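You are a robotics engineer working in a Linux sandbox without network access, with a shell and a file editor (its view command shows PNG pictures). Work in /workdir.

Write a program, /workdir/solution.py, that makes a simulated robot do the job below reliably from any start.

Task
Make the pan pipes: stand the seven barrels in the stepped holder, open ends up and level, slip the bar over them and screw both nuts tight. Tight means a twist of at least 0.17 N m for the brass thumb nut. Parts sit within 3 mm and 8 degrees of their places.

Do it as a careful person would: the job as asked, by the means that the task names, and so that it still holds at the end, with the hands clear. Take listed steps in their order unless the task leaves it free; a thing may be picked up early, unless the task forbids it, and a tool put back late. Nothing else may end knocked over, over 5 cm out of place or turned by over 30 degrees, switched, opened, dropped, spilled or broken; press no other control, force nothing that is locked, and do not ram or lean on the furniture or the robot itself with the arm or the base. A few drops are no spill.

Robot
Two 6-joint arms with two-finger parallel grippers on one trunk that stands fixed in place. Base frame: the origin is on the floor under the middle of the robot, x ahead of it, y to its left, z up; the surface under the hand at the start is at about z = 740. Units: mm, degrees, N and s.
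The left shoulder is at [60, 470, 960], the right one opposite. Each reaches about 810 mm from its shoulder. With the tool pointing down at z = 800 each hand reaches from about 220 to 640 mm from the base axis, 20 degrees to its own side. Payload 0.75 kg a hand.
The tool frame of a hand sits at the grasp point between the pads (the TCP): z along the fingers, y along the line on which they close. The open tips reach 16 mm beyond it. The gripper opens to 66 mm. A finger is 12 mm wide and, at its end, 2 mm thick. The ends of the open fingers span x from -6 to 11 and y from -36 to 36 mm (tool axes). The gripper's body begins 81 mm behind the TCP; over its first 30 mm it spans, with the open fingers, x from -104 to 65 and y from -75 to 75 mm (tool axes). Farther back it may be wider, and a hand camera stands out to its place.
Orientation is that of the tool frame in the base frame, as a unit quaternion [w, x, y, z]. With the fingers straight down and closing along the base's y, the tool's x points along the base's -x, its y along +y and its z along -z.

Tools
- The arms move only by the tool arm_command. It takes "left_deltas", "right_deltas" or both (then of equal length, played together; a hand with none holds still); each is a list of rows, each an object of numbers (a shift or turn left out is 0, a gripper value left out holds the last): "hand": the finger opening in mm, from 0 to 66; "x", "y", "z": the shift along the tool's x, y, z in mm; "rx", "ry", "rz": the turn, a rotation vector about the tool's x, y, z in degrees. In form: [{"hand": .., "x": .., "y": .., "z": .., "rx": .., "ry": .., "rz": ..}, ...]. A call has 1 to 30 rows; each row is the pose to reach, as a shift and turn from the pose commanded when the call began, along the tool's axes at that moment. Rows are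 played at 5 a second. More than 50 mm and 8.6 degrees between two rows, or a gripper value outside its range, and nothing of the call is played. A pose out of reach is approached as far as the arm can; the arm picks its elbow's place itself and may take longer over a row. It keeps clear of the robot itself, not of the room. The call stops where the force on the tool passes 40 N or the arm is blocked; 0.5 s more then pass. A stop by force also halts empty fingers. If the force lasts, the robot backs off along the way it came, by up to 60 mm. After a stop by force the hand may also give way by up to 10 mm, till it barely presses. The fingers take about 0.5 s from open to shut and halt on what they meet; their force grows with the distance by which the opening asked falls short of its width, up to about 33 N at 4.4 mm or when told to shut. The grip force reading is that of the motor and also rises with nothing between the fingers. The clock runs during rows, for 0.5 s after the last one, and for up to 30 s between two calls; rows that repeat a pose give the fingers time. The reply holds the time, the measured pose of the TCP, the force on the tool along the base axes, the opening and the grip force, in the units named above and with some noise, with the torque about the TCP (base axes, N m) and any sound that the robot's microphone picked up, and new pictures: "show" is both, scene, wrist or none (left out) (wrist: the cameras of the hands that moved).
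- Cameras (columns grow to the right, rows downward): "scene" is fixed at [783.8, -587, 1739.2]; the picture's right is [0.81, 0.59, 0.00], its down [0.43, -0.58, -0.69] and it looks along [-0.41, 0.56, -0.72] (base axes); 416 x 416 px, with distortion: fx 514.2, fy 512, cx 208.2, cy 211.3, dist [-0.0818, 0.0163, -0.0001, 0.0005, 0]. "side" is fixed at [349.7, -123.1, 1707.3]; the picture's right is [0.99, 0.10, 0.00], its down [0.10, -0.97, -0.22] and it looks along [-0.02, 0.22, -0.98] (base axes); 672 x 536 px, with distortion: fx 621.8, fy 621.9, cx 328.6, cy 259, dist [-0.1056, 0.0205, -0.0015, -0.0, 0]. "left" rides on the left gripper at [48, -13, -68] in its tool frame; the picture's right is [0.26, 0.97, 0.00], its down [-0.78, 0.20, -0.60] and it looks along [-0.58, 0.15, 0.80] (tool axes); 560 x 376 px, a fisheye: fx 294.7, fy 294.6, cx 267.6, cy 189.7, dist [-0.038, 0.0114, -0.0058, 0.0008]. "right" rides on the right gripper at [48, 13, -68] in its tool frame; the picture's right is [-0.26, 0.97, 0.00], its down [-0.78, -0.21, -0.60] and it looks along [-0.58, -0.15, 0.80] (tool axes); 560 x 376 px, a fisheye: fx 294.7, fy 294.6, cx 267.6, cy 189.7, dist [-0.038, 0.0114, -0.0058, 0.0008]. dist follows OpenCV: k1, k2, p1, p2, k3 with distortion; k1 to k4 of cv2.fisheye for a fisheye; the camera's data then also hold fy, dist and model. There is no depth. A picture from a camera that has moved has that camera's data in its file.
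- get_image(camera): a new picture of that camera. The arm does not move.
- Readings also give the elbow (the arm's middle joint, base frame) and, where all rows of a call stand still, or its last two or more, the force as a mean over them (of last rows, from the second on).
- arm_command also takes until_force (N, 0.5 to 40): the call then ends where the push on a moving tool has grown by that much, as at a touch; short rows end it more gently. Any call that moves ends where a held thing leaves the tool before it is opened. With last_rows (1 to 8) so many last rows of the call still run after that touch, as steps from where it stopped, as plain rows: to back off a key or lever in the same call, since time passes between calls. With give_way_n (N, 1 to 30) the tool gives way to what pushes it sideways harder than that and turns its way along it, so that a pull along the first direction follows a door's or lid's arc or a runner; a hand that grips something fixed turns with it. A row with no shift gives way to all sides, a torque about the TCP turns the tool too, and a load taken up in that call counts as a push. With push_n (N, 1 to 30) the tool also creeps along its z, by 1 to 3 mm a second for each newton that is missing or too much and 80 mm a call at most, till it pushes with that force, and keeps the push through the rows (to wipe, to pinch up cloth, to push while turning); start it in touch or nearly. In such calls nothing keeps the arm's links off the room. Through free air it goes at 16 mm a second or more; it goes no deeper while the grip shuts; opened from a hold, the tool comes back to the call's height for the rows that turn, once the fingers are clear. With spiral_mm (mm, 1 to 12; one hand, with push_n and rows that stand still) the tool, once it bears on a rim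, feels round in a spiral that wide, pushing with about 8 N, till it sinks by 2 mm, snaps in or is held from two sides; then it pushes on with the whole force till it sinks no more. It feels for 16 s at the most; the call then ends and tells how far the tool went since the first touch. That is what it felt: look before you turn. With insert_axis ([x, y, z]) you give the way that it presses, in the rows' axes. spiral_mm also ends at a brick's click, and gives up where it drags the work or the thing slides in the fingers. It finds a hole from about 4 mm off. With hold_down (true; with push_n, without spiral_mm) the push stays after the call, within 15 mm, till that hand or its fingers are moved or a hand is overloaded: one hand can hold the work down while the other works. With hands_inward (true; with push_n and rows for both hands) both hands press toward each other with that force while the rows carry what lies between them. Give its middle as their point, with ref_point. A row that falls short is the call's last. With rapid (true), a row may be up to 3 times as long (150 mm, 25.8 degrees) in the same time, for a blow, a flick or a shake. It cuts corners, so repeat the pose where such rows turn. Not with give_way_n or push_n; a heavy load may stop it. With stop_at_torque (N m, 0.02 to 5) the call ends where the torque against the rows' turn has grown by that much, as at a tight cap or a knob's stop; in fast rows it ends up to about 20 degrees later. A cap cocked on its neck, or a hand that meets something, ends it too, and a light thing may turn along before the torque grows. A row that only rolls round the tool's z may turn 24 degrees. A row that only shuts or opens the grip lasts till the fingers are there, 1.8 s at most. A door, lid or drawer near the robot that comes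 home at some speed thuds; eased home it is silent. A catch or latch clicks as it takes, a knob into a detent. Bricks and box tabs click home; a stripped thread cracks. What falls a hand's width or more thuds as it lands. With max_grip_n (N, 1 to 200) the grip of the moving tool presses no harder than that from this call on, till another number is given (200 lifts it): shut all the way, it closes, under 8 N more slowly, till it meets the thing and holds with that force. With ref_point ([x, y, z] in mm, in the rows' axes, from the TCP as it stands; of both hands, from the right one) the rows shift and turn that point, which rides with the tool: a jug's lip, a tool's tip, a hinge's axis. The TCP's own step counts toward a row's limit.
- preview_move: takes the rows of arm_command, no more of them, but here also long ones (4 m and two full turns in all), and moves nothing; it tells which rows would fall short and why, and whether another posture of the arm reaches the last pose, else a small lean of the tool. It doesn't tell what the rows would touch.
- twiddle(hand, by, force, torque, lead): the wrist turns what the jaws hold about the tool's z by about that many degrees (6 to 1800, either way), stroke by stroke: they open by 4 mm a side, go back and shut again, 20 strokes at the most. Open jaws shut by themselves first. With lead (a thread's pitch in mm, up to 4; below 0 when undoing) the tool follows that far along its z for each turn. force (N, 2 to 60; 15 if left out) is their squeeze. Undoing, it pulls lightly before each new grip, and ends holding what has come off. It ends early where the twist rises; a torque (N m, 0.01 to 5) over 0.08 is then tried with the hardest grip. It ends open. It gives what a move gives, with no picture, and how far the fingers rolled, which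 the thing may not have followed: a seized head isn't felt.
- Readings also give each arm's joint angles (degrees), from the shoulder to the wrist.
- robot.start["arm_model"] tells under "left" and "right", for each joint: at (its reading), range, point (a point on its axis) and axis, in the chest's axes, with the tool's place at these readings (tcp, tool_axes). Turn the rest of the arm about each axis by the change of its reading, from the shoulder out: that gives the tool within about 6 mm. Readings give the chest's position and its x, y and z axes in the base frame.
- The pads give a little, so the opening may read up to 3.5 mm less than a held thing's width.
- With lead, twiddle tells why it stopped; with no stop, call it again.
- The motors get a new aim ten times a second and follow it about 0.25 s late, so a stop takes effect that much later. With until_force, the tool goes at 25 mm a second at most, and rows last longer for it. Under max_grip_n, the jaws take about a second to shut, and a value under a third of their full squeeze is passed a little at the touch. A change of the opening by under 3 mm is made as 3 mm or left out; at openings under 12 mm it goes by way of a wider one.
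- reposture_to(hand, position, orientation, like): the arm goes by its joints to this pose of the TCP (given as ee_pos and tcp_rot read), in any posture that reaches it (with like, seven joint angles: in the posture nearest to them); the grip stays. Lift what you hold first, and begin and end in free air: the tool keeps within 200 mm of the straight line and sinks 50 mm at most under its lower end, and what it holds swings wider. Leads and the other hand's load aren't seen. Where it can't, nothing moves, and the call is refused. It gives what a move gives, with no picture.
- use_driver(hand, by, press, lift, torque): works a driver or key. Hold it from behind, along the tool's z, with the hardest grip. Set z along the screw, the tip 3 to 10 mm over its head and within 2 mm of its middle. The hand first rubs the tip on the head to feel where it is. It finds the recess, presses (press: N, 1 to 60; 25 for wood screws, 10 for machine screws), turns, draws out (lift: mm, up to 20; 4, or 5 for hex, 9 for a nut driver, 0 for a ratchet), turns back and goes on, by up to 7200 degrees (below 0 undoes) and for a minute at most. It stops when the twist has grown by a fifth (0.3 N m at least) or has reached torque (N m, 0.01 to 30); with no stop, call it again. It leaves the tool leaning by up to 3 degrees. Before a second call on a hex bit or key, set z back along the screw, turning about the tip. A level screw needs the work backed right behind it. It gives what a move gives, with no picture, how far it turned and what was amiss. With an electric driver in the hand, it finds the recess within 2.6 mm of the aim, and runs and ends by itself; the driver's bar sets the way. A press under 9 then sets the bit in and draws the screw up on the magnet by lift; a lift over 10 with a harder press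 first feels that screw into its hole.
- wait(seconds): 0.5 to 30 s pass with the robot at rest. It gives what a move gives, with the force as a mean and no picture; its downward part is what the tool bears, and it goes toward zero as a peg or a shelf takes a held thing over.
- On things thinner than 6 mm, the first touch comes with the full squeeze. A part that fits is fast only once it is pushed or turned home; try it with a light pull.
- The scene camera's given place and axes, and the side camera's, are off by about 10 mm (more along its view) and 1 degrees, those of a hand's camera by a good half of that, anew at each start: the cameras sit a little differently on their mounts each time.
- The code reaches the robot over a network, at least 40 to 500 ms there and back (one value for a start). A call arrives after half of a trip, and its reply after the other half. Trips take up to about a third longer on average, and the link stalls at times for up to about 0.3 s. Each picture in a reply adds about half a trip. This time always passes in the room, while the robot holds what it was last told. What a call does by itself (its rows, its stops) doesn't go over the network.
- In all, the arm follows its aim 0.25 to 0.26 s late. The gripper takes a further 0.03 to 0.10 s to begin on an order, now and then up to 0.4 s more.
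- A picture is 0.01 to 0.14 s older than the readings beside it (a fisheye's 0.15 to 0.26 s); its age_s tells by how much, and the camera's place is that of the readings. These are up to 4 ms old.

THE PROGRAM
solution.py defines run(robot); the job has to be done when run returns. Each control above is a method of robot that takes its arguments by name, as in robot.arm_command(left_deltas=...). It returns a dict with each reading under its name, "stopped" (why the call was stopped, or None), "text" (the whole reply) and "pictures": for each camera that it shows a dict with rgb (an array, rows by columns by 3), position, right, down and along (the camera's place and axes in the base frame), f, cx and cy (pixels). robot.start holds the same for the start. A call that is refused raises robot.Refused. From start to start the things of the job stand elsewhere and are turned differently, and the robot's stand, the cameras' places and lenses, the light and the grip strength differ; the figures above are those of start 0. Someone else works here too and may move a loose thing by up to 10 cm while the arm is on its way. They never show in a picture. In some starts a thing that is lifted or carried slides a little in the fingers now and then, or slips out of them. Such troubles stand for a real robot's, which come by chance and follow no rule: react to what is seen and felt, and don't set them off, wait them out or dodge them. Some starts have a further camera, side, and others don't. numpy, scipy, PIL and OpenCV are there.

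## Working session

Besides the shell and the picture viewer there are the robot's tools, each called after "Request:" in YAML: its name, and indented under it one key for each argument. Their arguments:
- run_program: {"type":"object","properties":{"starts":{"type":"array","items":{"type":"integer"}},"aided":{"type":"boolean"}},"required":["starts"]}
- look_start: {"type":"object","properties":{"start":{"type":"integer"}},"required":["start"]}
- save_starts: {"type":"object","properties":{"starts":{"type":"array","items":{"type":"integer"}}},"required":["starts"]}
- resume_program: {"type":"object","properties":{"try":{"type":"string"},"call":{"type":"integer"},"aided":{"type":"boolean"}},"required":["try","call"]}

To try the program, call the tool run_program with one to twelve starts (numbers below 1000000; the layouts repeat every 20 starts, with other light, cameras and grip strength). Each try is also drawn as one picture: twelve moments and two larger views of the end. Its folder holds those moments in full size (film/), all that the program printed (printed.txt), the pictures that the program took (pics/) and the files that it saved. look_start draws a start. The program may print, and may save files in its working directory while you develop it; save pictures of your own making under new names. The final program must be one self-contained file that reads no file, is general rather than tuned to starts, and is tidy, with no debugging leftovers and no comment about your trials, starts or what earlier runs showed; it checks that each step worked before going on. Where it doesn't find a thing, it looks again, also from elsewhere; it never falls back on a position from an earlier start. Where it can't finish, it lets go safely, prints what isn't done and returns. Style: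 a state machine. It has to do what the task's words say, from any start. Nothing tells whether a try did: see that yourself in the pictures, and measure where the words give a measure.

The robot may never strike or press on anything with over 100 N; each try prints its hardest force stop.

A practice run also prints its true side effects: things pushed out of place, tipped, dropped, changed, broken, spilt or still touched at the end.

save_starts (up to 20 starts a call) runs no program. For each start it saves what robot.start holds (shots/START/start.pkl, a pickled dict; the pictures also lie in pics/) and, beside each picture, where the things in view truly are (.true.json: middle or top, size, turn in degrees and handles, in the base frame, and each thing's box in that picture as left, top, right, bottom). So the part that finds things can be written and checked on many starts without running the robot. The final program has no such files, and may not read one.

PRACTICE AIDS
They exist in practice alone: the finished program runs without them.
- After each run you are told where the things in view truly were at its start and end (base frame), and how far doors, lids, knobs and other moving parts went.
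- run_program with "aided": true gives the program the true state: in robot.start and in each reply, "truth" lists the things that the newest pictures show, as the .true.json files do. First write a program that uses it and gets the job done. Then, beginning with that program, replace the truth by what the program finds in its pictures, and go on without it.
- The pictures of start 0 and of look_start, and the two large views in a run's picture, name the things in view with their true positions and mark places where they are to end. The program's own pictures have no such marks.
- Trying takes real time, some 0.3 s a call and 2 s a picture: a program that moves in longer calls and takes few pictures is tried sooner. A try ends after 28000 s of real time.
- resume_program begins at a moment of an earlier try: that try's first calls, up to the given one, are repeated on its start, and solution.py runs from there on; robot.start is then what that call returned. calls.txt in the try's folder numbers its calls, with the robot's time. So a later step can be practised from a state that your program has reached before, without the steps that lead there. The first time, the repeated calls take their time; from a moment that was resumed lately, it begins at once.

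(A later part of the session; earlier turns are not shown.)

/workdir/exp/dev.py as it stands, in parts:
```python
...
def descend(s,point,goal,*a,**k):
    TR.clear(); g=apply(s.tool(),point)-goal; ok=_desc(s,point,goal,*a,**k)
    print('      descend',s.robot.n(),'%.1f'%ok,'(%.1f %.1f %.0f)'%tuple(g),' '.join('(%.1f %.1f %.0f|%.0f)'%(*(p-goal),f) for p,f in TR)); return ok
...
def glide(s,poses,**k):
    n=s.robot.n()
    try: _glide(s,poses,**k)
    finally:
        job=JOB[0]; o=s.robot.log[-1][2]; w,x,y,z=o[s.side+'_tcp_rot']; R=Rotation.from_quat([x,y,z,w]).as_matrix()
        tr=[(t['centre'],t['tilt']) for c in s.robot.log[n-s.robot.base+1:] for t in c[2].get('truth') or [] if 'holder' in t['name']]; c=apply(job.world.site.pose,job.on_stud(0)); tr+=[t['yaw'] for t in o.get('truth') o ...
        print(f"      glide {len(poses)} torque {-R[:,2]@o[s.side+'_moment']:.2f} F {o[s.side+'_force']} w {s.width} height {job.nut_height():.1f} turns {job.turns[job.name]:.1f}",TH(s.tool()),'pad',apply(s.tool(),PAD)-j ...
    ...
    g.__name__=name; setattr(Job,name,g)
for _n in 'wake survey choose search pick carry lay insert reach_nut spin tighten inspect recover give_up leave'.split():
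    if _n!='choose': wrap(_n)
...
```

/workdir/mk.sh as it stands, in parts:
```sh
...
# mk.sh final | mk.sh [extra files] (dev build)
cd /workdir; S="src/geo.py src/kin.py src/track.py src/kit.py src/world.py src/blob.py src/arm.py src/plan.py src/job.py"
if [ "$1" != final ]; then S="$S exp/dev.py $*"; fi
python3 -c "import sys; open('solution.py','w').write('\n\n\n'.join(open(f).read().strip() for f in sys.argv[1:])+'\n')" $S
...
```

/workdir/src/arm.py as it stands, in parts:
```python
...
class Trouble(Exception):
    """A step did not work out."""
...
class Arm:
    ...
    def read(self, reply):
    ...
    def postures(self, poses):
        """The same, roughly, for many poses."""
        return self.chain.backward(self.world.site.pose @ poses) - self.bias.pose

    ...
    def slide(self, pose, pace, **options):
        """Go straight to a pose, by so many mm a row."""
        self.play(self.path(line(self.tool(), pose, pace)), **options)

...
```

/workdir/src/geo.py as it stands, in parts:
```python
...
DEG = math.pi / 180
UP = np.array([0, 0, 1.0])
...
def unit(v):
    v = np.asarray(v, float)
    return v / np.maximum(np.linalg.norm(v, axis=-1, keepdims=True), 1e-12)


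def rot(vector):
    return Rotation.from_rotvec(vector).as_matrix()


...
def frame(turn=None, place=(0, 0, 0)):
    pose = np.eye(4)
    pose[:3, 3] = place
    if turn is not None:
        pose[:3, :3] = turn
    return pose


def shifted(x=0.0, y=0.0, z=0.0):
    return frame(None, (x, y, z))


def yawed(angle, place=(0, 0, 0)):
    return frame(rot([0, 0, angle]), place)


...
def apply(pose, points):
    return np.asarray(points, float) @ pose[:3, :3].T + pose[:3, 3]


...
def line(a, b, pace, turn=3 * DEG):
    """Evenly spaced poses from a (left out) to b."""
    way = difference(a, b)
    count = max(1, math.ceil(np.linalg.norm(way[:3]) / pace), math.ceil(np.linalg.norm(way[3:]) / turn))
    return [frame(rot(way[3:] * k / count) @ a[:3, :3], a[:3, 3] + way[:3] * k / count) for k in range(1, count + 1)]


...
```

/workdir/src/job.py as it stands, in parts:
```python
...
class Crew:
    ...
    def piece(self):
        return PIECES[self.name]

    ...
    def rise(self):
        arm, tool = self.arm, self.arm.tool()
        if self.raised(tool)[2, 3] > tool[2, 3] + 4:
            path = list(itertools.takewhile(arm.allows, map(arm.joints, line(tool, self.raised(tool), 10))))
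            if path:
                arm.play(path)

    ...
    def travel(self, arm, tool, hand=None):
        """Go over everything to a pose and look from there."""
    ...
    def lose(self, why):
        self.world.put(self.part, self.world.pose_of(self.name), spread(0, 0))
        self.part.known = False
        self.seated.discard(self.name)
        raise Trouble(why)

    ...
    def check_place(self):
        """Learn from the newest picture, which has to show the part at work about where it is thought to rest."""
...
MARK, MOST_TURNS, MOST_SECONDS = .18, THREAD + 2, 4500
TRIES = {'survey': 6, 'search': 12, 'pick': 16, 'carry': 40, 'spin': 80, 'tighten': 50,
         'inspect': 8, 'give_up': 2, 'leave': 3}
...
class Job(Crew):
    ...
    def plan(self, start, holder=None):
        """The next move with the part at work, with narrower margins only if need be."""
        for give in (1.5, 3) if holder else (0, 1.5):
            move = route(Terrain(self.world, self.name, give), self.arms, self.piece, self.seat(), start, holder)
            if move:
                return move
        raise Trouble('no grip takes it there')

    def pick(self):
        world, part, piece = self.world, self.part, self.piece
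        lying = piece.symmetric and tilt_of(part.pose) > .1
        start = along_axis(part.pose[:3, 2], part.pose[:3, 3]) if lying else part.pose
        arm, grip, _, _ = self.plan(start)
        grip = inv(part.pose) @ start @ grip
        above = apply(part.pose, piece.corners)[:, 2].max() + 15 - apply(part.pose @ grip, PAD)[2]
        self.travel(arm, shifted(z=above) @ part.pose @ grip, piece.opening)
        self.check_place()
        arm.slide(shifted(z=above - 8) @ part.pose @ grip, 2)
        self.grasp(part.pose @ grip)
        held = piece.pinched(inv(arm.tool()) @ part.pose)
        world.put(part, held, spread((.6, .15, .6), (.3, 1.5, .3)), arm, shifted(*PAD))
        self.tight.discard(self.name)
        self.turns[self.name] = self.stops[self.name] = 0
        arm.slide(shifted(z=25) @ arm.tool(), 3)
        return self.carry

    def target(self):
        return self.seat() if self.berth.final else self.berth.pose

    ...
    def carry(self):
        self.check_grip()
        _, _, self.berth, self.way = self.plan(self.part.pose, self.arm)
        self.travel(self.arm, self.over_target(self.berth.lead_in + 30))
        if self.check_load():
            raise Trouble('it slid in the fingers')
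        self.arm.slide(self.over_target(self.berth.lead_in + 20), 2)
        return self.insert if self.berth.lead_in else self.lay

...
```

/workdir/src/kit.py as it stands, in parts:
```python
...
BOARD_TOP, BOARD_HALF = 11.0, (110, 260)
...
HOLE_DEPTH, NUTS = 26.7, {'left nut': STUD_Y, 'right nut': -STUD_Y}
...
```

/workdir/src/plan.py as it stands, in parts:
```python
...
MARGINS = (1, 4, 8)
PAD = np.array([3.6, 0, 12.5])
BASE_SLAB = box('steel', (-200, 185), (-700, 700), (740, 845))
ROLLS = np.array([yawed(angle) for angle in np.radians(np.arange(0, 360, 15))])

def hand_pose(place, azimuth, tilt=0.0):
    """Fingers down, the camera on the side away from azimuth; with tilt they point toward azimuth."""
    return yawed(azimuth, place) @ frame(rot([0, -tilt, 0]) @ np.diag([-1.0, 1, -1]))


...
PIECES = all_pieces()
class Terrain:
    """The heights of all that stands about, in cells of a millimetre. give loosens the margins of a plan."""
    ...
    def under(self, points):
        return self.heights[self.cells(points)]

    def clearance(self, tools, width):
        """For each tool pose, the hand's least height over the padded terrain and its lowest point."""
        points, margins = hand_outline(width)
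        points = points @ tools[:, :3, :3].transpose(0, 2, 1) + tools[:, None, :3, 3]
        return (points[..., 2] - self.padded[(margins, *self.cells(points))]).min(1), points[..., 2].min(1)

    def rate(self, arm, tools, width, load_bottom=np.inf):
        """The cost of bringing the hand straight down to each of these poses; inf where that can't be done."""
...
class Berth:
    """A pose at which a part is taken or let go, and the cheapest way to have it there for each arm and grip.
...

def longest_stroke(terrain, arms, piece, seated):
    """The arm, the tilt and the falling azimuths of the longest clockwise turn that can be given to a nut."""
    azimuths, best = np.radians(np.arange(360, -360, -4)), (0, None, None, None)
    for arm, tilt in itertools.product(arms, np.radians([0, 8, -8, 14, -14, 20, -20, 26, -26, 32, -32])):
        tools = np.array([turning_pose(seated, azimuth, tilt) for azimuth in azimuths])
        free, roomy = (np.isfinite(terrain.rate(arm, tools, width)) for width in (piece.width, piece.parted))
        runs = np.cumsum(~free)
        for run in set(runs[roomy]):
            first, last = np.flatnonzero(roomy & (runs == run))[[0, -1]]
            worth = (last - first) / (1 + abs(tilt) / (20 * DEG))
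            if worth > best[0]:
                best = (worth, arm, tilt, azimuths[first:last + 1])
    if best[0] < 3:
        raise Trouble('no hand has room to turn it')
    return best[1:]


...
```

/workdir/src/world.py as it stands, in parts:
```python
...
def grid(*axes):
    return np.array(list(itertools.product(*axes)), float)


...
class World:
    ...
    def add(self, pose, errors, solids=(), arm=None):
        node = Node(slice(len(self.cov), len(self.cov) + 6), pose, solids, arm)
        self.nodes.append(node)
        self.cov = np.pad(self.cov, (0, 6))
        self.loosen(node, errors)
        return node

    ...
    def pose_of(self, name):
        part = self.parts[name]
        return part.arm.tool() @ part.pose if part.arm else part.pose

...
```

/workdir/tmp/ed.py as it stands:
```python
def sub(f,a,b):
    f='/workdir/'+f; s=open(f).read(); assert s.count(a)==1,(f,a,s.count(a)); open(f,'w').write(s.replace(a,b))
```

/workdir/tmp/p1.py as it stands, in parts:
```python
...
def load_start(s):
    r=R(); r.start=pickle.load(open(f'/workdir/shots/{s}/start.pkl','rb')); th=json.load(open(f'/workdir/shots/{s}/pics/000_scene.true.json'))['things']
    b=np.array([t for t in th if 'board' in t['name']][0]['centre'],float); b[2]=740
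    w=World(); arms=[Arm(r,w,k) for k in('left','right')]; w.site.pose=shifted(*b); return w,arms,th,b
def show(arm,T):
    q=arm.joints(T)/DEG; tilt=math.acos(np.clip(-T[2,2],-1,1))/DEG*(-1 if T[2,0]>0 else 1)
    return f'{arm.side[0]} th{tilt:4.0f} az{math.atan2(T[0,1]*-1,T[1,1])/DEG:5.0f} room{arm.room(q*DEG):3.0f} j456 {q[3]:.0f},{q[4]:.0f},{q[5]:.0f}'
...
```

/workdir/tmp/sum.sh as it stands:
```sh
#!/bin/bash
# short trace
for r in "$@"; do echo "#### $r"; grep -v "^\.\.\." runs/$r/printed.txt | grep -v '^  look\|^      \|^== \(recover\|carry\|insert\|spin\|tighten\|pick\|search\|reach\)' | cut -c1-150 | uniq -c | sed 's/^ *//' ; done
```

View /workdir/v/a.png

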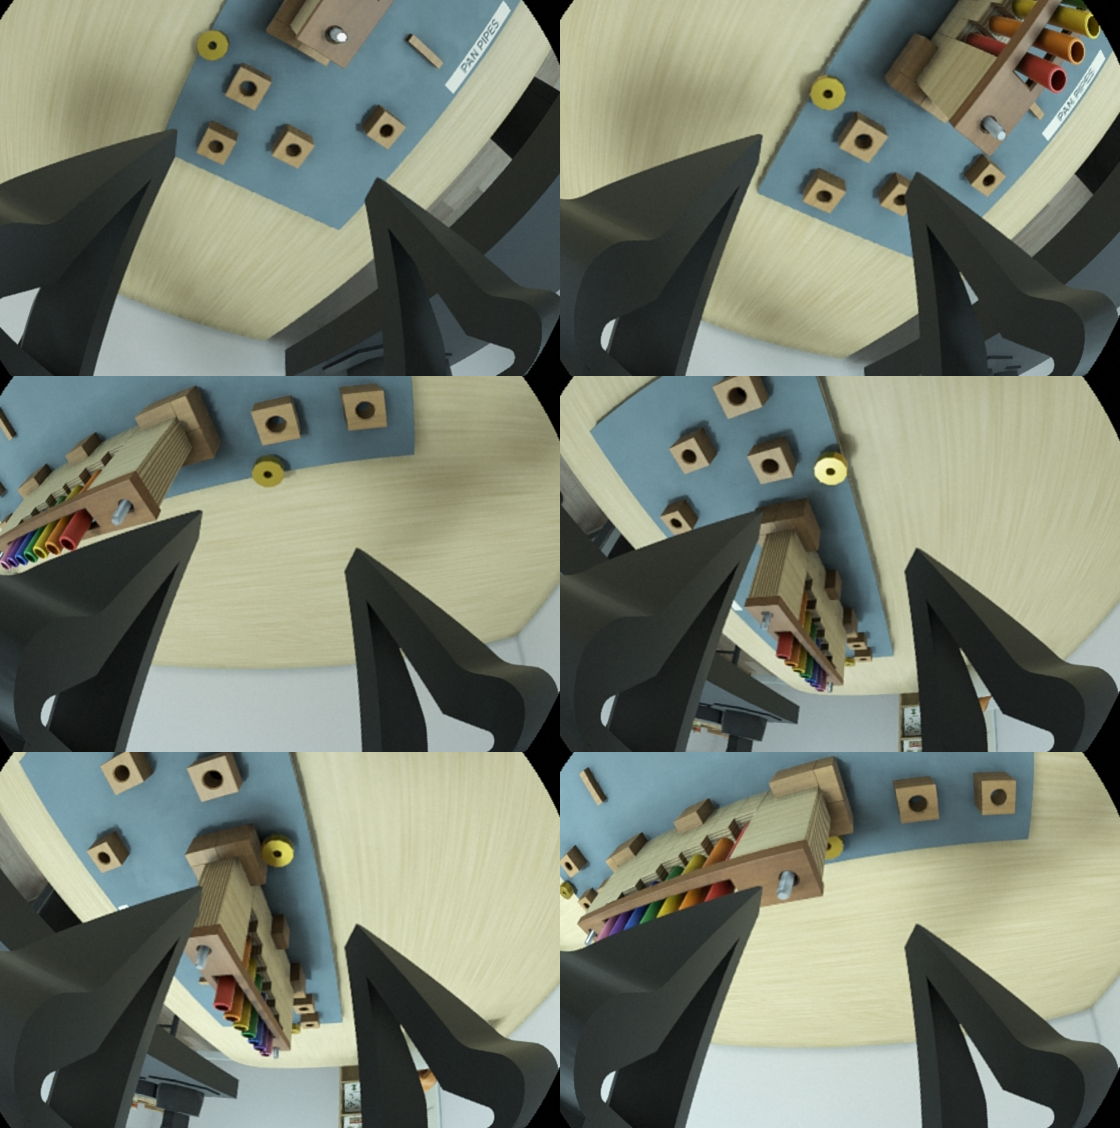

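```bash
cd /workdir && cat tmp/p1.py | head -40; cat > tmp/m1.py <<'E'
import sys,time
site=sys.argv[1]; sys.argv=['x','y']
exec(open('/workdir/tmp/p1.py').read())
w,arms,th,b=load_start(int(site)); print('start',site,b)
for n,p in PIECES.items():
    if n not in NUTS: w.parts[n].pose=w.pose_of('holder')@p.seat; w.parts[n].known=True
for n in NUTS: w.parts[n].known=False
name='left nut'; piece=PIECES[name]
ters=[Terrain(w,name,g) for g in (0,1.5)]
ring=np.array([(12.5*math.cos(a),12.5*math.sin(a),0) for a in np.arange(16)*math.pi/8]+[(0,0,0)])
print('    '+''.join('%-5d'%y for y in range(-300,301,50)))
for x in range(170,-171,-10):
    row=''
    for y in range(-300,301,10):
        hs=ters[0].under(ring+(x,y,0))
        if hs.max()>BOARD_TOP: row+='#'; continue
        pose=shifted(x,y,hs[-1] if hs[-1] else 0); ch='X'
        if hs.max()>hs[-1]: row+=' '; continue
        for c,t in zip('.o',ters):
            if np.isfinite(Berth(t,arms,piece,piece.grips,pose,'take').costs).any(): ch=c; break
        row+=ch
    print('%4d'%x,row)
E
time (python3 tmp/m1.py 13 > tmp/m13.txt & python3 tmp/m1.py 12 > tmp/m12.txt; wait); cat tmp/m13.txt tmp/m12.txt
```

```text
exec(open('/workdir/exp/lib.py').read())
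import json,time
class R: pass
def load_start(s):
    r=R(); r.start=pickle.load(open(f'/workdir/shots/{s}/start.pkl','rb')); th=json.load(open(f'/workdir/shots/{s}/pics/000_scene.true.json'))['things']
    b=np.array([t for t in th if 'board' in t['name']][0]['centre'],float); b[2]=740
    w=World(); arms=[Arm(r,w,k) for k in('left','right')]; w.site.pose=shifted(*b); return w,arms,th,b
def show(arm,T):
    q=arm.joints(T)/DEG; tilt=math.acos(np.clip(-T[2,2],-1,1))/DEG*(-1 if T[2,0]>0 else 1)
    return f'{arm.side[0]} th{tilt:4.0f} az{math.atan2(T[0,1]*-1,T[1,1])/DEG:5.0f} room{arm.room(q*DEG):3.0f} j456 {q[3]:.0f},{q[4]:.0f},{q[5]:.0f}'
if __name__=='__main__' and len(sys.argv)<2:
  for s in (0,1,2,3,4,10):
    w,arms,th,b=load_start(s); print('start',s,b)
    for t in th:
        if 'nut' in t['name']:
            c=np.array(t['centre'])-b; n='left nut' if c[1]>0 else 'right nut'; w.put(w.parts[n],shifted(c[0],c[1],c[2]-7),spread(1,1))
    for name,piece in PIECES.items():
        t=time.time(); ter=Terrain(w,name); seat=w.pose_of('holder')@piece.seat
        try: arm,g,put=route(ter,arms,piece,w.pose_of(name),seat)
        except Trouble as e: print(name,e); continue
        P0=w.pose_of(name); B=Berth(ter,[arm],piece,put.pose,put.kind,g[None])
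        print(f'  {name:9s} {time.time()-t:.2f}s',show(arm,P0@g),'->',put.kind,show(arm,put.pose@B.ways[0,0]@g),'drop %.0f'%B.ways[0,0][2,3],'tip %.0f'%apply(g,PAD)[2], '%.1f'%B.costs[0,0])
        w.parts[name].pose=seat
start 13 [398.  45. 740.]
    -300 -250 -200 -150 -100 -50  0    50   100  150  200  250  300  
 170 .......................ooXXoo................................
 160 .........................XXXXXXooo...........................
 150 .......................XXXXXXXoo.............................
 140 ......................ooXXXXXXXXXXoo.........................
 130 ..................XXXXXXXXXXXXXXXXXXXXXX.....................
 120 ....                                                     ....
 110 ... ..................ooXXXXXXXXXX....................... ...
 100 ... ................XXXXXXXXXXXXXXoo..................... ...
  90 ... ................XXXXXXXXXXXXXXXXXX................... ...
  80 ... ..#####.#####..#####XXXXX###XXXXX#####..#####.#####.. ...
  70 ... ..#####.#####.#########################.#####.#####.. ...
  60 ... ..#####.#####.#########################.#####.#####.. ...
  50 ... ..#####.#####.#########################.#####.#####.. ...
  40 ... ..#####o#####.#########################.#####o#####.. ...
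  30 ... ..............#########################.............. ...
  20 ... .....#####....#########################....#####..... ...
  10 ... .....#####.....#####.....###.....#####.....#####..... ...
   0 ... .....#####.................................#####..... ...
 -10 ... .....#####.................................#####..... ...
 -20 ... .....#####.......#.............#...........#####..... ...
 -30 ... ................###...........###.................... ...
 -40 ... ................###...........###....#####........... ...
 -50 ... ................###...........###....#####........... ...
 -60 ... ................###...........###....#####........... ...
 -70 ... ................###...........###....#####........... ...
 -80 ... .................#.............#.....#####........... ...
 -90 ... ..................................................... ...
-100 ... ..................................................... ...
-110 ... ..................................................... ...
-120 ....                                                     ....
-130 .............................................................
-140 .............................................................
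-150 .............................................................
-160 .............................................................
-170 .............................................................
start 12 [448.  45. 740.]
    -300 -250 -200 -150 -100 -50  0    50   100  150  200  250  300  
 170 ....................ooXXXXXXXXXXXXXXoo.......................
 160 .....................XXXXXXXXXXXXXXXo........................
 150 ...................oXXXXXXXXXXXXXXXXXX.......................
 140 ..................oooXXXXXXXXXXXXXXXXoooo....................
 130 ...............oXXXXXXXXXXXXXXXXXXXXXXXXXX...................
 120 ....                                                     ....
 110 ... ................ooXXXXXXXXXXXXXXXoo.................. ...
 100 ... ...........X...XXXXXXXXXXXXXXXXXXXXXX................ ...
  90 ... ..........XX..XXXXXXXXXXXXXXXXXXXXXXXo............... ...
  80 ... ..#####.#####.X#####XXXXX###XXXXX#####..#####.#####.. ...
  70 ... ..#####.#####.#########################.#####.#####.. ...
  60 ... ..#####.#####.#########################.#####.#####.. ...
  50 ... ..#####.#####.#########################.#####.#####.. ...
  40 ... ..#####o#####.#########################.#####o#####.. ...
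  30 ... ..............#########################.............. ...
  20 ... .....#####....#########################....#####..... ...
  10 ... .....#####.....#####.....###.....#####.....#####..... ...
   0 ... .....#####.................................#####..... ...
 -10 ... .....#####.................................#####..... ...
 -20 ... .....#####.......#.............#...........#####..... ...
 -30 ... ................###...........###.................... ...
 -40 ... ................###...........###....#####........... ...
 -50 ... ................###...........###....#####........... ...
 -60 ... ................###...........###....#####........... ...
 -70 ... ................###...........###....#####........... ...
 -80 ... .................#.............#.....#####........... ...
 -90 ... ..................................................... ...
-100 ... ..................................................... ...
-110 ... ..................................................... ...
-120 ....                                                     ....
-130 .............................................................
-140 .............................................................
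-150 .............................................................
-160 .............................................................
-170 .............................................................
real	0m24.651s
user	0m40.569s
sys	0m5.806s
```

```bash
cd /workdir && cat > tmp/m2.py <<'E'
import sys,time
site=sys.argv[1]; sys.argv=['x','y']
exec(open('/workdir/tmp/p1.py').read())
w,arms,th,b=load_start(int(site)); print('start',site,b)
for n,p in PIECES.items():
    if n not in NUTS: w.parts[n].pose=w.pose_of('holder')@p.seat; w.parts[n].known=True
for n in NUTS: w.parts[n].known=False
name='left nut'; piece=PIECES[name]
for a in arms: print(a.side,(a.chain.limits/DEG).round().tolist(),(a.low/DEG).round(),(a.high/DEG).round(),a.chain.wrist,a.chain.upper,a.chain.fore,a.chain.shoulder)
ter=Terrain(w,name)
for place in [(84,89,11),(84,40,11),(100,0,11),(135,0,0),(135,70,0)]:
    print('place',place)
    for arm in arms:
        print(' ',arm.side,'  az:',' '.join('%4d'%a for a in range(-180,180,15)))
        for tilt in range(-50,51,10):
            tools=np.array([hand_pose(np.add(place,(0,0,7)),a*DEG,tilt*DEG)@shifted(*-PAD) for a in range(-180,180,15)])
            room=arm.room(arm.postures(tools)); cl=ter.clearance(tools,32)[0]
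            if (room>-8).any(): print('   tilt %4d'%tilt,' '.join('%4d'%c if r>0 else '%3d?'%c if r>-8 else '   -' for r,c in zip(room,cl)))
E
python3 tmp/m2.py 13
```

```text
start 13 [398.  45. 740.]
left [[-175.0, 175.0], [-104.0, 70.0], [2.0, 178.0], [-175.0, 175.0], [-105.0, 126.0], [-175.0, 175.0]] [-167.  -96.   32. -120.   20. -167.] [167.  62. 145. 120. 118. 167.] [  -0.13    0.02 -199.74] 305.8129657159748 300.0089498664998 [ 59.9 469.9 959.9]
right [[-175.0, 175.0], [-104.0, 70.0], [2.0, 178.0], [-175.0, 175.0], [-105.0, 126.0], [-175.0, 175.0]] [-167.  -96.   32. -120.   20. -167.] [167.  62. 145. 120. 118. 167.] [  -0.17   -0.02 -199.76] 305.84241040117377 300.0374809919588 [  59.9 -470.1  959.9]
place (84, 89, 11)
  left   az: -180 -165 -150 -135 -120 -105  -90  -75  -60  -45  -30  -15    0   15   30   45   60   75   90  105  120  135  150  165
   tilt  -50 -107 -104 -104 -104    -    -    -    -    -    -    -    -    -    -    -    -  -24  -79  -94  -94 -97?    -    - -100
   tilt  -40 -101  -96  -99  -99 -103?    -    -    -    -    -    -    -    -    -    - -22?  -24  -82  -92  -92 -103?    -    - -91?
   tilt  -30  -95  -88  -88  -94 -100 -90?    -    -    -    -    -    -    -    - -19?  -22  -78  -82  -90  -90 -100 -94? -88?  -88
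   tilt  -20  -82  -85  -85  -90  -97  -88 -88?    -    -    -    -    -    -  -8?  -20  -22  -78  -82  -88  -88  -97 -90?  -85  -85
   tilt  -10  -76  -75  -82  -86  -87  -86  -86  -83  -83  -79  -71  -38  -32  -32  -31  -79  -83  -83  -86  -86  -87 -86? -82?  -82
   tilt    0  -53  -63  -72  -84  -84  -84  -84  -84  -84  -80  -80  -63  -44  -44  -63  -80  -84  -84  -84  -84  -84 -84? -80?  -72
   tilt   10   -4   -9  -60  -78  -83  -83  -85  -85  -86  -82  -82  -74  -64  -66  -74  -82  -86  -86  -85  -83  -83 -79? -78?  -60
   tilt   20   1?  -3?  -20  -77  -81  -82  -87  -87  -89  -87  -84  -84  -80  -77  -84  -87  -89  -87 -87? -84?    -    -    -    -
   tilt   30    -    - -19?  -22  -76  -81  -89  -89  -92 -92? -86?  -86  -85  -80  -86  -89  -92 -89?    -    -    -    -    -    -
   tilt   40    -    -    - -22?  -76  -80  -91  -91 -101?    -    - -89?  -97  -89  -90  -96 -101?    -    -    -    -    -    -    -
   tilt   50    -    -    - -24?  -24  -82  -93  -93 -104?    -    -  -92 -103  -99  -96 -108    -    -    -    -    -    -    -    -
  right   az: -180 -165 -150 -135 -120 -105  -90  -75  -60  -45  -30  -15    0   15   30   45   60   75   90  105  120  135  150  165
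   tilt  -50    -    -    - -104? -115?    -    -    -    -    -    -    -    -    -    -    -    -    -    -    -    -    -    -    -
   tilt   50    -    -    -    -    -    -    -    -    -    -    -    -    -    -    - -108? -108?    -    -    -    -    -    -    -
place (84, 40, 11)
  left   az: -180 -165 -150 -135 -120 -105  -90  -75  -60  -45  -30  -15    0   15   30   45   60   75   90  105  120  135  150  165
   tilt  -50 -107 -111 -113    -    -    -    -    -    -    -    -    -    -    -    -    - -73?  -94  -98 -113 -113?    -    - -111
   tilt  -40 -101 -106 -110 -110?    -    -    -    -    -    -    -    -    -    -    -    -  -78  -91  -95 -110 -110?    -    - -106
   tilt  -30  -95 -101 -107 -107?    -    -    -    -    -    -    -    -    -    -    - -62?  -81  -89  -97 -107 -107 -107? -101? -101
   tilt  -20  -90  -90  -97 -104 -104?    -    -    -    -    -    -    -    -    -    - -78?  -80  -89  -95 -104 -104    -  -97  -97
   tilt  -10  -76  -82  -94 -101  -94 -101? -94?    -    -    -    -    -    - -38? -71?  -79  -90  -91  -92 -101 -101    -  -94  -86
   tilt    0  -53  -72  -80  -91  -91  -99  -91  -91  -91  -82  -80  -63  -44  -63  -80  -91  -91  -91  -91  -91  -99    - -82?  -72
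   tilt   10  -4? -60? -78?  -89  -89  -90  -93  -93 -101  -93  -85  -75  -64  -74  -82  -93  -93 -101? -92? -90?    -    -    -    -
   tilt   20    -    - -68?  -77  -87  -90  -96 -103 -103 -103  -96  -88  -80  -84  -96 -103 -96?    -    -    -    -    -    -    -
   tilt   30    -    -    - -76?  -80  -87  -95 -105 -105 -105?  -99  -92  -85  -92  -99 -105?    -    -    -    -    -    -    -    -
   tilt   40    -    -    -    -  -80  -89  -98 -108 -108?    -    - -103  -97  -97 -103 -108?    -    -    -    -    -    -    -    -
   tilt   50    -    -    -    - -77?  -92  -95 -111 -107?    -    - -107 -103 -107 -111    -    -    -    -    -    -    -    -    -
  right   az: -180 -165 -150 -135 -120 -105  -90  -75  -60  -45  -30  -15    0   15   30   45   60   75   90  105  120  135  150  165
   tilt  -50    - -111? -113?    -    - -113 -111?    -    -    -    -    -    -    -    -    -    -    -    -    -    -    -    -    -
   tilt  -40    -    - -110? -110 -110 -110?    -    -    -    -    -    -    -    -    -    -    -    -    -    -    -    -    -    -
   tilt  -30    -    -    - -107? -107?    -    -    -    -    -    -    -    -    -    -    -    -    -    -    -    -    -    -    -
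   tilt   30    -    -    -    -    -    -    -    -    -    -    -    -    -    -    - -105? -105?    -    -    -    -    -    -    -
   tilt   40    -    -    -    -    -    -    -    -    -    -    -    -    -    - -103? -108 -108 -108?    -    -    -    -    -    -
   tilt   50    -    -    -    -    -    -    -    -    -    -    -    -    - -107? -111?    -    - -111? -108?    -    -    -    -    -
place (100, 0, 11)
  left   az: -180 -165 -150 -135 -120 -105  -90  -75  -60  -45  -30  -15    0   15   30   45   60   75   90  105  120  135  150  165
   tilt  -50 -104 -104    -    -    -    -    -    -    -    -    -    -    -    -    -    -    - -60?  -85 -104 -107?    - -107? -104
   tilt  -40  -96  -96 -101?    -    -    -    -    -    -    -    -    -    -    -    -    -    -  -58  -77  -96 -101?    - -101?  -96
   tilt  -30  -80  -88 -95?    -    -    -    -    -    -    -    -    -    -    -    -    - -33?  -45  -69  -88  -88    -  -95  -88
   tilt  -20  -61  -72 -82?    -    -    -    -    -    -    -    -    -    -    -    -    - -25?  -50  -63  -72  -82    -  -82  -72
   tilt  -10 -34? -57?    -    -    -    -    -    -    -    -    -    -    -    -    -    -    - -51? -57?  -67  -76    -  -67  -57
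   tilt   10    -    -    -    -    - -60? -56? -66?  -66  -66  -64  -52 -52? -52?    -    -    -    -    -    -    -    -    -    -
   tilt   20    -    -    -    - -35? -48?  -61  -80  -80  -80  -70  -70  -62  -70 -70?    -    -    -    -    -    -    -    -    -
   tilt   30    -    -    -    - -31?  -43  -66  -78  -85  -85  -85  -78  -78  -78 -85?    -    -    -    -    -    -    -    -    -
   tilt   40    -    -    -    -    -  -56  -73  -92 -92?    - -92?  -86  -86  -86 -92?    -    -    -    -    -    -    -    -    -
   tilt   50    -    -    -    -    -  -58  -80 -101 -103?    - -103?  -99  -95  -99    -    -    -    -    -    -    -    -    -    -
  right   az: -180 -165 -150 -135 -120 -105  -90  -75  -60  -45  -30  -15    0   15   30   45   60   75   90  105  120  135  150  165
   tilt  -50    - -104 -107    -    - -104 -85?    -    -    -    -    -    -    -    -    -    -    -    -    -    -    -    -    -
   tilt  -40    - -96? -101 -101? -101  -96 -77?    -    -    -    -    -    -    -    -    -    -    -    -    -    -    -    -    -
   tilt  -30    - -88? -95? -95?  -88 -88?    -    -    -    -    -    -    -    -    -    -    -    -    -    -    -    -    -    -
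   tilt   30    -    -    -    -    -    -    -    -    -    -    -    -    - -78? -85?  -85 -85? -78?    -    -    -    -    -    -
   tilt   40    -    -    -    -    -    -    -    -    -    -    -    -    - -86?  -92  -97  -92  -92 -73?    -    -    -    -    -
   tilt   50    -    -    -    -    -    -    -    -    -    -    -    -    -  -99 -103    -    - -101 -80?    -    -    -    -    -
place (135, 0, 0)
  left   az: -180 -165 -150 -135 -120 -105  -90  -75  -60  -45  -30  -15    0   15   30   45   60   75   90  105  120  135  150  165
   tilt  -50  -96 -96?    -    -    -    -    -    -    -    -    -    -    -    -    -    -    -    -  -71  -90 -92?    - -107?  -96
   tilt  -40  -76 -82?    -    -    -    -    -    -    -    -    -    -    -    -    -    -    -    -  -57  -76 -83?    - -83?  -82
   tilt  -30  -58 -68?    -    -    -    -    -    -    -    -    -    -    -    -    -    -    -    - -51?  -63  -63 -71?  -68  -68
   tilt  -20 -49?    -    -    -    -    -    -    -    -    -    -    -    -    -    -    -    -    - -52?  -52  -52    -  -52  -49
   tilt  -10    -    -    -    -    -    -    -    -    -    -    -    -    -    -    -    -    -    -    -    - -44?    - -36?    -
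   tilt   20    -    -    -    -    -    - -51? -51?  -51  -62  -74  -74 -74?    -    -    -    -    -    -    -    -    -    -    -
   tilt   30    -    -    -    -    -    - -42?  -61  -61  -88  -88  -88  -88 -88?    -    -    -    -    -    -    -    -    -    -
   tilt   40    -    -    -    -    -    -  -55  -74  -84    - -103? -103 -103 -103?    -    -    -    -    -    -    -    -    -    -
   tilt   50    -    -    -    -    -    -  -69  -88 -110?    - -119? -119 -119 -119?    -    -    -    -    -    -    -    -    -    -
  right   az: -180 -165 -150 -135 -120 -105  -90  -75  -60  -45  -30  -15    0   15   30   45   60   75   90  105  120  135  150  165
   tilt  -50    - -96? -107?    - -92? -90?    -    -    -    -    -    -    -    -    -    -    -    -    -    -    -    -    -    -
   tilt  -40    -    - -83? -83? -83? -76?    -    -    -    -    -    -    -    -    -    -    -    -    -    -    -    -    -    -
   tilt   40    -    -    -    -    -    -    -    -    -    -    -    -    -    - -103? -103? -84? -74?    -    -    -    -    -    -
   tilt   50    -    -    -    -    -    -    -    -    -    -    -    -    - -119? -119?    - -110? -88?    -    -    -    -    -    -
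place (135, 70, 0)
  left   az: -180 -165 -150 -135 -120 -105  -90  -75  -60  -45  -30  -15    0   15   30   45   60   75   90  105  120  135  150  165
   tilt  -50  -96  -90 -111?    -    -    -    -    -    -    -    -    -    -    -    -    -    - -12?  -23  -41  -71    -    -  -96
   tilt  -40  -76  -76  -89    -    -    -    -    -    -    -    -    -    -    -    -    -    -   -3   -4  -41  -57    -    - -82?
   tilt  -30  -58  -68  -78 -88?    -    -    -    -    -    -    -    -    -    -    -    -   0?    0  -20  -44  -56 -56? -63?  -63
   tilt  -20  -49  -49  -56 -62?    -    -    -    -    -    -    -    -    -    -    -    -   1?  -17  -25  -37  -45  -52 -52?  -42
   tilt  -10  -33  -36  -39 -39? -39?    -    -    -    -    -    -    -    -    -    -    - -17?  -17  -21  -37  -25 -44? -26?  -26
   tilt    0 -19? -19? -19? -19? -31? -19? -19? -19? -38? -19? -16? -16?   3? -16? -16?   3? -19? -19? -38? -19? -38? -19? -12? -12?
   tilt   10    -    -    -  -2? -16? -20?  -24  -36  -43  -43  -42  -42  -47  -47 -47? -28? -24?    -    -    -    -    -    -    -
   tilt   20    -    -    -    -   1?  -16  -24  -32  -44  -55  -67  -55  -62  -62  -74 -62?    -    -    -    -    -    -    -    -
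   tilt   30    -    -    -    -   0?    0  -18  -42  -54  -65  -81  -81  -88  -88  -88 -88?    -    -    -    -    -    -    -    -
   tilt   40    -    -    -    -    -   -1  -24  -39  -55    -    - -96? -103 -103 -103    -    -    -    -    -    -    -    -    -
   tilt   50    -    -    -    -    -  -4?   -5  -32  -69    -    - -112 -119 -119 -119?    -    -    -    -    -    -    -    -    -
  right   az: -180 -165 -150 -135 -120 -105  -90  -75  -60  -45  -30  -15    0   15   30   45   60   75   90  105  120  135  150  165
```

```bash
cd /workdir && cat > tmp/m3.py <<'E'
import sys,time
site=sys.argv[1]; sys.argv=['x','y']
exec(open('/workdir/tmp/p1.py').read())
w,arms,th,b=load_start(int(site)); print('start',site,b)
for n,p in PIECES.items():
    if n not in NUTS: w.parts[n].pose=w.pose_of('holder')@p.seat; w.parts[n].known=True
for n in NUTS: w.parts[n].known=False
name='left nut'; piece=PIECES[name]
ters=[Terrain(w,name,g) for g in (0,1.5,3)]
ring=np.array([(12.5*math.cos(a),12.5*math.sin(a),0) for a in np.arange(16)*math.pi/8]+[(0,0,0)])
G=np.array([hand_pose((0,0,z),0,t*DEG)@shifted(*-PAD) for z in (5,7,9) for t in range(-60,61,5)])
def ways(leans): return np.array([yawed(a*DEG)@frame(rot([l*DEG,0,0]),(0,0,9))@shifted(z=-9) for a in range(0,360,10) for l in leans])
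T={k:(ways(l)[:,None]@G).reshape(-1,4,4) for k,l in dict(a=(0,),b=(-8,8),c=(-16,16),d=(-24,24),e=(-32,32)).items()}
print('    '+''.join('%-5d'%y for y in range(-150,151,50)))
for x in (190,170,150,140,130,124,110,100,90,84,72):
    row=''
    for y in range(-150,151,10):
        hs=ters[0].under(ring+(x,y,0))
        if hs.max()>BOARD_TOP: row+='#'; continue
        pose=shifted(x,y,hs[-1] if hs[-1] else 0); ch='X'
        if hs.max()>hs[-1]: row+=' '; continue
        if np.isfinite(Berth(ters[1],arms,piece,piece.grips,pose,'take').costs).any(): row+='.'; continue
        for k,t in T.items():
            if any(np.isfinite(ters[1].rate(a,pose@t,32)).any() for a in arms): ch=k; break
        row+=ch
    print('%4d'%x,row)
E
time (python3 tmp/m3.py 13 > tmp/m13.txt & python3 tmp/m3.py 12 > tmp/m12.txt; wait; python3 tmp/m3.py 17 > tmp/m17.txt & python3 tmp/m3.py 4 > tmp/m4.txt; wait); cat tmp/m13.txt tmp/m12.txt tmp/m17.txt tmp/m4.txt
```

```text
start 13 [398.  45. 740.]
    -150 -100 -50  0    50   100  150  
 190 ...............................
 170 ..........aa...................
 150 ........abXXXXa................
 140 .........bXXXXXXbaa............
 130 ...abbccXXXXXXXXXXccbbbba......
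 124 ..abbccXXXXXXXXXXXXXcca.b......
 110 .........abbXXXXebb............
 100 .....aaacXXXXXXXXca............
  90 .....cccXXXXXXXXXcbbbba........
  84 #....cXXXXXXXXXXXccbcbbba.....#
  72 ##.#######XXX#####XXX#######.##
start 12 [448.  45. 740.]
    -150 -100 -50  0    50   100  150  
 190 ....aaXXXXXXXXXXXa.............
 170 .......XXXXXXXXXXXXaa..........
 150 .....aaXXXXXXXXXXXXXcba........
 140 ......XXXXXXXXXXXXXXXb.........
 130 .bbbcXXXXXXXXXXXXXXXXXXXccb....
 124 abbccXXXXXXXXXXXXXXXXXXXccbaa..
 110 .......bXXXXXXXXXXXbba.........
 100 a...aXXXXXXXXXXXXXXXXcaaaa.....
  90 b..acXXXXXXXXXXXXXXXXcccbb.....
  84 #..acXXXXXXXXXXXXXXXXXXXXb....#
  72 ##.#######XXX#####XXX#######.##
start 17 [348.  45. 740.]
    -150 -100 -50  0    50   100  150  
 190 ...............................
 170 ...............................
 150 ...............................
 140 ...............................
 130 .....bbbbccccbbbbaa............
 124 .....abccXXXXcccbbba...........
 110 ............ba.................
 100 ...........aacbaa..............
  90 ......abbbcXccbbb..............
  84 #.....bcccXXXXcbba............#
  72 ##.#######XXX#####XXX#######.##
start 4 [398. 145. 740.]
    -150 -100 -50  0    50   100  150  
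 190 ...............................
 170 ...............................
 150 ....a..........................
 140 ....XXbaa......................
 130 bbbXXXXXccbbbbaa...............
 124 ccXXXXXXXXcccbbba..............
 110 .....abeccbbba.................
 100 a...aXXXccbaa..................
  90 ...aXXXXccbbb..................
  84 #..aXXXXccXbbba...............#
  72 ##.#######XXX#####XaX#######.##
real	0m28.461s
user	0m50.156s
sys	0m2.202s
```

```bash
cd /workdir && grep -l "slipped\|slid in" runs/*/printed.txt | while read f; do echo $f $(grep -h "slipped\|slid in" $f | sort | uniq -c | tr '\n' ';' | cut -c1-200); done; echo; grep -c "not where it should" runs/03[1-4]*/printed.txt | grep -v ":0"; ls runs | wc -l; cat > tmp/m4.py <<'E'
import sys,time
site=sys.argv[1]; sys.argv=['x','y']
exec(open('/workdir/tmp/p1.py').read())
w,arms,th,b=load_start(int(site)); print('start',site,b)
for n,p in PIECES.items():
    if n not in NUTS: w.parts[n].pose=w.pose_of('holder')@p.seat; w.parts[n].known=True
for n in NUTS: w.parts[n].known=False
name='left nut'; piece=PIECES[name]
ters=[Terrain(w,name,g) for g in (0,1.5,3)]
ring=np.array([(12.5*math.cos(a),12.5*math.sin(a),0) for a in np.arange(16)*math.pi/8]+[(0,0,0)])
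def T(tilts): return np.array([hand_pose((0,0,0),a*DEG,t*DEG)@yawed(r*DEG)@shifted(-3.6,0,-15.4) for a in range(0,360,10) for t in tilts for r in range(0,360,15)])
TT={'a':T((10,20,30)),'b':T((40,50)),'c':T((60,70))}
print('    '+''.join('%-5d'%y for y in range(-150,151,50)))
for x in (170,150,130,110,100,90,84):
    row=''
    for y in range(-150,151,10):
        hs=ters[0].under(ring+(x,y,0))
        if hs.max()>BOARD_TOP: row+='#'; continue
        pose=shifted(x,y,hs[-1] if hs[-1] else 0); ch='X'
        if hs.max()>hs[-1]: row+=' '; continue
        if np.isfinite(Berth(ters[1],arms,piece,piece.grips,pose,'take').costs).any(): row+='.'; continue
        for k,t in TT.items():
            if any(np.isfinite(ters[1].rate(a,pose@shifted(0,0,12)@t,0)).any() for a in arms): ch=k; break
        row+=ch
    print('%4d'%x,row)
E
time (python3 tmp/m4.py 13 > tmp/m13.txt & python3 tmp/m4.py 12 > tmp/m12.txt; wait); cat tmp/m13.txt tmp/m12.txt
```

```text
runs/025_start3/printed.txt 1 left nut: it slipped out;
runs/025_start4/printed.txt 1 right nut: it slid in the fingers;
runs/026_start1/printed.txt 5 yellow: it slid in the fingers;
runs/026_start2/printed.txt 2 left nut: it slid in the fingers;
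runs/027_start12/printed.txt 1 left nut: it slid in the fingers; 1 left nut: it slipped out; 1 right nut: it slipped out;
runs/030_start0/printed.txt 1 pink: it slipped out; 1 red: it slipped out;
runs/030_start15/printed.txt 1 purple: it slipped out;
runs/030_start16/printed.txt 1 blue: it slipped out; 1 purple: it slipped out;
runs/030_start4/printed.txt 1 red: it slipped out;
runs/030_start5/printed.txt 1 bar: it slipped out; 1 green: it slipped out; 1 purple: it slipped out;
runs/030_start6/printed.txt 1 blue: it slipped out; 1 red: it slipped out;
runs/033_start308/printed.txt 1 right nut: it slipped out;

runs/031_start143/printed.txt:1
runs/031_start164/printed.txt:1
runs/033_start308/printed.txt:1
runs/033_start359/printed.txt:1
runs/034_start473/printed.txt:1
runs/034_start494/printed.txt:1
runs/034_start537/printed.txt:1
88
start 13 [398.  45. 740.]
    -150 -100 -50  0    50   100  150  
 170 ..........bb...................
 150 ........aaabbaa................
 130 ...aaaaaaabXXXbbaaaaaaaaa......
 110 .........aaaXXXaaaa............
 100 .....aaaaaaabXXbaaa............
  90 .....aaaaaabbXXaaaaaaaa........
  84 #....aaaaaaXXXXaaaaaaaaaa.....#
start 12 [448.  45. 740.]
    -150 -100 -50  0    50   100  150  
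 170 .......bXXXXXXXXbbaaa..........
 150 .....aabbXXXXXXXXXbaaaa........
 130 .aaaaaabbXXXXXXXXXXbaaaaaaa....
 110 .......aabbXXXXXXXbaaa.........
 100 a...aaaaabXXXXXXXXaaaaaaaa.....
  90 a..aaaaabXXXXXXXXXbaaaaaaa.....
  84 #..aaaaXXXXXXXXXXXXaaaaaaa....#
real	0m4.597s
user	0m8.324s
sys	0m0.344s
```

```bash
cd /workdir && tmp/sum.sh 033_start308 | cut -c1-140 | grep -v stopped; cat > tmp/e35.py <<'E'
exec(open('/workdir/tmp/ed.py').read())
sub('src/plan.py','''def longest_stroke(''','''def way_out(terrain, arms, piece, pose):
    """How the shut fingertips, pressing on a part behind its middle, best draw it toward a place with room for a grip.

    Returns the arm, the fingertips' lowest corner, the tool's pose at the touch and the shift; None if there is no way.
    """
    middle, corners = apply(pose, piece.middle), apply(pose, piece.corners)
    bottom, top = corners[:, 2].min(), corners[:, 2].max()
    ways = np.array([roll[:3, 0] * length for roll in ROLLS for length in range(20, 121, 20)])
    swept = middle + np.linspace(.1, 1, 20)[:, None, None] * ways[:, None, None]
    outer, inner = (terrain.under(swept + scale * (corners - middle)) - bottom for scale in (.9, .6))
    snags = 5 * (outer > 2).any(2) + (abs(inner) > 2).any(2)
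    takes = np.array([Berth(terrain, arms, piece, piece.grips, shifted(*way) @ pose, 'take').costs.min()
                      for way in ways])
    to_go = (np.linalg.norm(ways[:, None] - ways, axis=2) / 4 + 2 * takes + 9 * snags[:, -1]).min(1)
    costs = to_go + np.linalg.norm(ways, axis=1) * (.02 + snags.mean(1))
    hands = np.array([hand_pose((0, 0, 0), azimuth * DEG, tilt * DEG) @ roll
                      for azimuth in range(0, 360, 15) for tilt in range(5, 50, 10) for roll in ROLLS])
    tips = TIPS[(hands[:, 2, :3] @ TIPS.T).argmin(1)]
    hands[:, :3, 3] = -np.einsum('nij,nj->ni', hands[:, :3, :3], tips)
    best = (np.inf, None)
    for index, arm in itertools.product(np.argsort(costs)[:30], arms):
        way = ways[index]
        tools = shifted(*middle[:2], top) @ shifted(*-5 * unit(way)) @ hands
        cost = costs[index] + sum(terrain.rate(arm, shifted(*k * way - PRESS * UP) @ tools, 0)
                                  for k in np.linspace(0, 1, 5)) / 2
        if cost.min() < best[0]:
            best = (cost.min(), (arm, tips[cost.argmin()], tools[cost.argmin()], way))
    return best[1]


def longest_stroke(''')
sub('src/plan.py','''PAD = np.array([3.6, 0, 12.5])
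''','''PAD = np.array([3.6, 0, 12.5])
TIPS, PRESS = grid((-1.4, 8.6), (-1.55, 1.55), [15.4]), 3.5
''')
sub('src/job.py','''        """The next move with the part at work, with narrower margins only if need be."""''','''        """The next move with the part at work, with narrower margins only if need be; None if there is none."""''')
sub('src/job.py','''                return move
        raise Trouble('no grip takes it there')
''','''                return move
        return None
''')
sub('src/job.py','''        arm, grip, _, _ = self.plan(start)
''','''        move = self.plan(start)
        if not move:
            return self.drag
        arm, grip, _, _ = move
''')
sub('src/job.py','''        _, _, self.berth, self.way = self.plan(self.part.pose, self.arm)
''','''        move = self.plan(self.part.pose, self.arm)
        if not move:
            raise Trouble('this grip takes it nowhere')
        _, _, self.berth, self.way = move
''')
sub('src/job.py','''    def target(self):
''','''    def drag(self):
        """Draw a part that lies where no grip fits into the open, and look for it anew."""
        part, start = self.part, self.part.pose
        low = apply(start, self.piece.corners)[:, 2].max() < BOARD_TOP + 30
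        move = low and way_out(Terrain(self.world, self.name, 1.5), self.arms, self.piece, start)
        if not move:
            self.lose('no hand gets at it')
        arm, tip, tool, way = move
        self.travel(arm, shifted(z=25) @ tool, 0)
        try:
            self.check_place()
            tool = shifted(*part.pose[:3, 3] - start[:3, 3]) @ tool
            arm.slide(shifted(z=14) @ tool, 2)
            if arm.descend(tip, apply(tool, tip), 1.4) > 3:
                raise Trouble('the fingertips did not get onto it')
            pressed = shifted(z=-PRESS) @ tool
            part.pose, part.known = shifted(*way) @ part.pose, False
            arm.glide(line(tool, pressed, 1) + line(pressed, shifted(*way) @ pressed, 2))
        finally:
            self.rise()
        return self.search

    def target(self):
''')
sub('src/job.py',"'pick': 16, 'carry'","'pick': 16, 'drag': 8, 'carry'")
sub('exp/dev.py',"search pick carry","search pick drag carry")
E
python3 tmp/e35.py && cat > tmp/m5.py <<'E'
import sys,time
site=sys.argv[1]; sys.argv=['x','y']
exec(open('/workdir/tmp/p1.py').read())
w,arms,th,b=load_start(int(site)); print('start',site,b)
for n,p in PIECES.items():
    if n not in NUTS: w.parts[n].pose=w.pose_of('holder')@p.seat; w.parts[n].known=True
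for n in NUTS: w.parts[n].known=False
name='left nut'; piece=PIECES[name]; ter=Terrain(w,name,1.5)
for place in [(84,89,11),(84,60,11),(72,40,11),(90,40,11),(100,60,11),(130,70,0),(124,100,0),(140,40,0),(84,-89,11),(100,-50,11),(72,-40,11),(130,-60,0)]:
    t=time.time(); pose=shifted(*place); ok=np.isfinite(Berth(ter,arms,piece,piece.grips,pose,'take').costs).any()
    m=way_out(ter,arms,piece,pose)
    print(place,'graspable' if ok else '', '%.1fs'%(time.time()-t), m and (show(m[0],m[2]),'lean %.0f'%(math.asin(m[2][2,1])/DEG),m[1],m[3].round()))
E
(python3 tmp/m5.py 13 > tmp/m13.txt & python3 tmp/m5.py 12 > tmp/m12.txt; wait); cat tmp/m13.txt tmp/m12.txt
```

```text
#### 033_start308
1 == wake None call 0 t 0 real 0
1 == survey None call 3 t 10 real 5
1 == inspect bar call 218 t 502 real 504
1 left nut: it is not in its seat
1 left nut: tight; 3 strokes met 0.18 N m, after 6.3 turns
1    !sound 436 heard thud
1 right nut: it slipped out
1 == lay right nut call 467 t 1324 real 1244
1 == lay right nut call 495 t 1418 real 1322
1 right nut: it is not where it should be
1 right nut: tight; 3 strokes met 0.18 N m, after 7.1 turns
1 == leave right nut call 780 t 2284 real 2076
1 The pan pipes are made.
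1 END t 2294.5 calls 783 real 2081
start 13 [398.  45. 740.]
(84, 89, 11)  5.3s ('l th  25 az -106 room 11 j456 28,65,-87', 'lean -6', array([ 8.6 ,  1.55, 15.4 ]), array([ 0., 20.,  0.]))
(84, 60, 11)  4.7s ('l th  15 az -179 room  3 j456 14,80,-147', 'lean 7', array([ 8.6 , -1.55, 15.4 ]), array([ 0., 60.,  0.]))
(72, 40, 11)  4.9s None
(90, 40, 11)  4.3s ('l th  15 az -179 room  6 j456 16,69,-148', 'lean 13', array([ 8.6 , -1.55, 15.4 ]), array([ 0., 80.,  0.]))
(100, 60, 11) graspable 4.4s ('l th   5 az -180 room  6 j456 5,70,-143', 'lean 4', array([ 8.6 , -1.55, 15.4 ]), array([ 0., 40.,  0.]))
(130, 70, 0)  3.6s ('l th  15 az -134 room  3 j456 15,67,-107', 'lean 7', array([ 8.6 , -1.55, 15.4 ]), array([ 0., 60.,  0.]))
(124, 100, 0) graspable 4.0s ('l th -15 az   75 room  8 j456 17,62,98', 'lean 0', array([-1.4 , -1.55, 15.4 ]), array([ 5., 19.,  0.]))
(140, 40, 0) graspable 3.1s ('l th  15 az  -31 room -0 j456 11,63,2', 'lean -11', array([ 8.6 ,  1.55, 15.4 ]), array([ 0., 80.,  0.]))
(84, -89, 11)  3.8s ('r th -45 az  -75 room  4 j456 53,58,77', 'lean 0', array([-1.4 , -1.55, 15.4 ]), array([ -0., -40.,   0.]))
(100, -50, 11)  3.5s ('r th  35 az  160 room -2 j456 37,63,-142', 'lean -30', array([ 8.6 ,  1.55, 15.4 ]), array([ -0., -80.,   0.]))
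(72, -40, 11)  3.9s None
(130, -60, 0)  2.6s ('r th  45 az  101 room -1 j456 52,48,-102', 'lean -11', array([ 8.6 ,  1.55, 15.4 ]), array([  -0., -100.,    0.]))
start 12 [448.  45. 740.]
(84, 89, 11)  4.4s ('l th  35 az -105 room  6 j456 39,64,-98', 'lean 0', array([ 8.6 , -1.55, 15.4 ]), array([ 0., 40.,  0.]))
(84, 60, 11)  3.7s ('l th  45 az  -70 room  0 j456 50,66,-58', 'lean -30', array([ 8.6 ,  1.55, 15.4 ]), array([ 0., 80.,  0.]))
(72, 40, 11)  3.4s None
(90, 40, 11)  3.5s ('l th -45 az  144 room -3 j456 49,67,155', 'lean 43', array([-1.4 , -1.55, 15.4 ]), array([  0., 100.,   0.]))
(100, 60, 11)  3.5s ('l th  35 az -117 room -1 j456 37,68,-107', 'lean 9', array([ 8.6 , -1.55, 15.4 ]), array([-21.,  77.,   0.]))
(130, 70, 0)  2.7s ('l th  35 az -102 room -0 j456 38,58,-97', 'lean 9', array([ 8.6 , -1.55, 15.4 ]), array([ 0., 80.,  0.]))
(124, 100, 0)  3.3s ('l th -25 az   90 room  3 j456 27,59,103', 'lean 0', array([-1.4 , -1.55, 15.4 ]), array([ 0., 60.,  0.]))
(140, 40, 0)  2.4s None
(84, -89, 11)  2.7s ('r th  45 az   55 room  3 j456 53,50,-46', 'lean 30', array([ 8.6 , -1.55, 15.4 ]), array([ 10., -39.,   0.]))
(100, -50, 11)  2.7s None
(72, -40, 11)  2.9s None
(130, -60, 0)  2.2s None
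```

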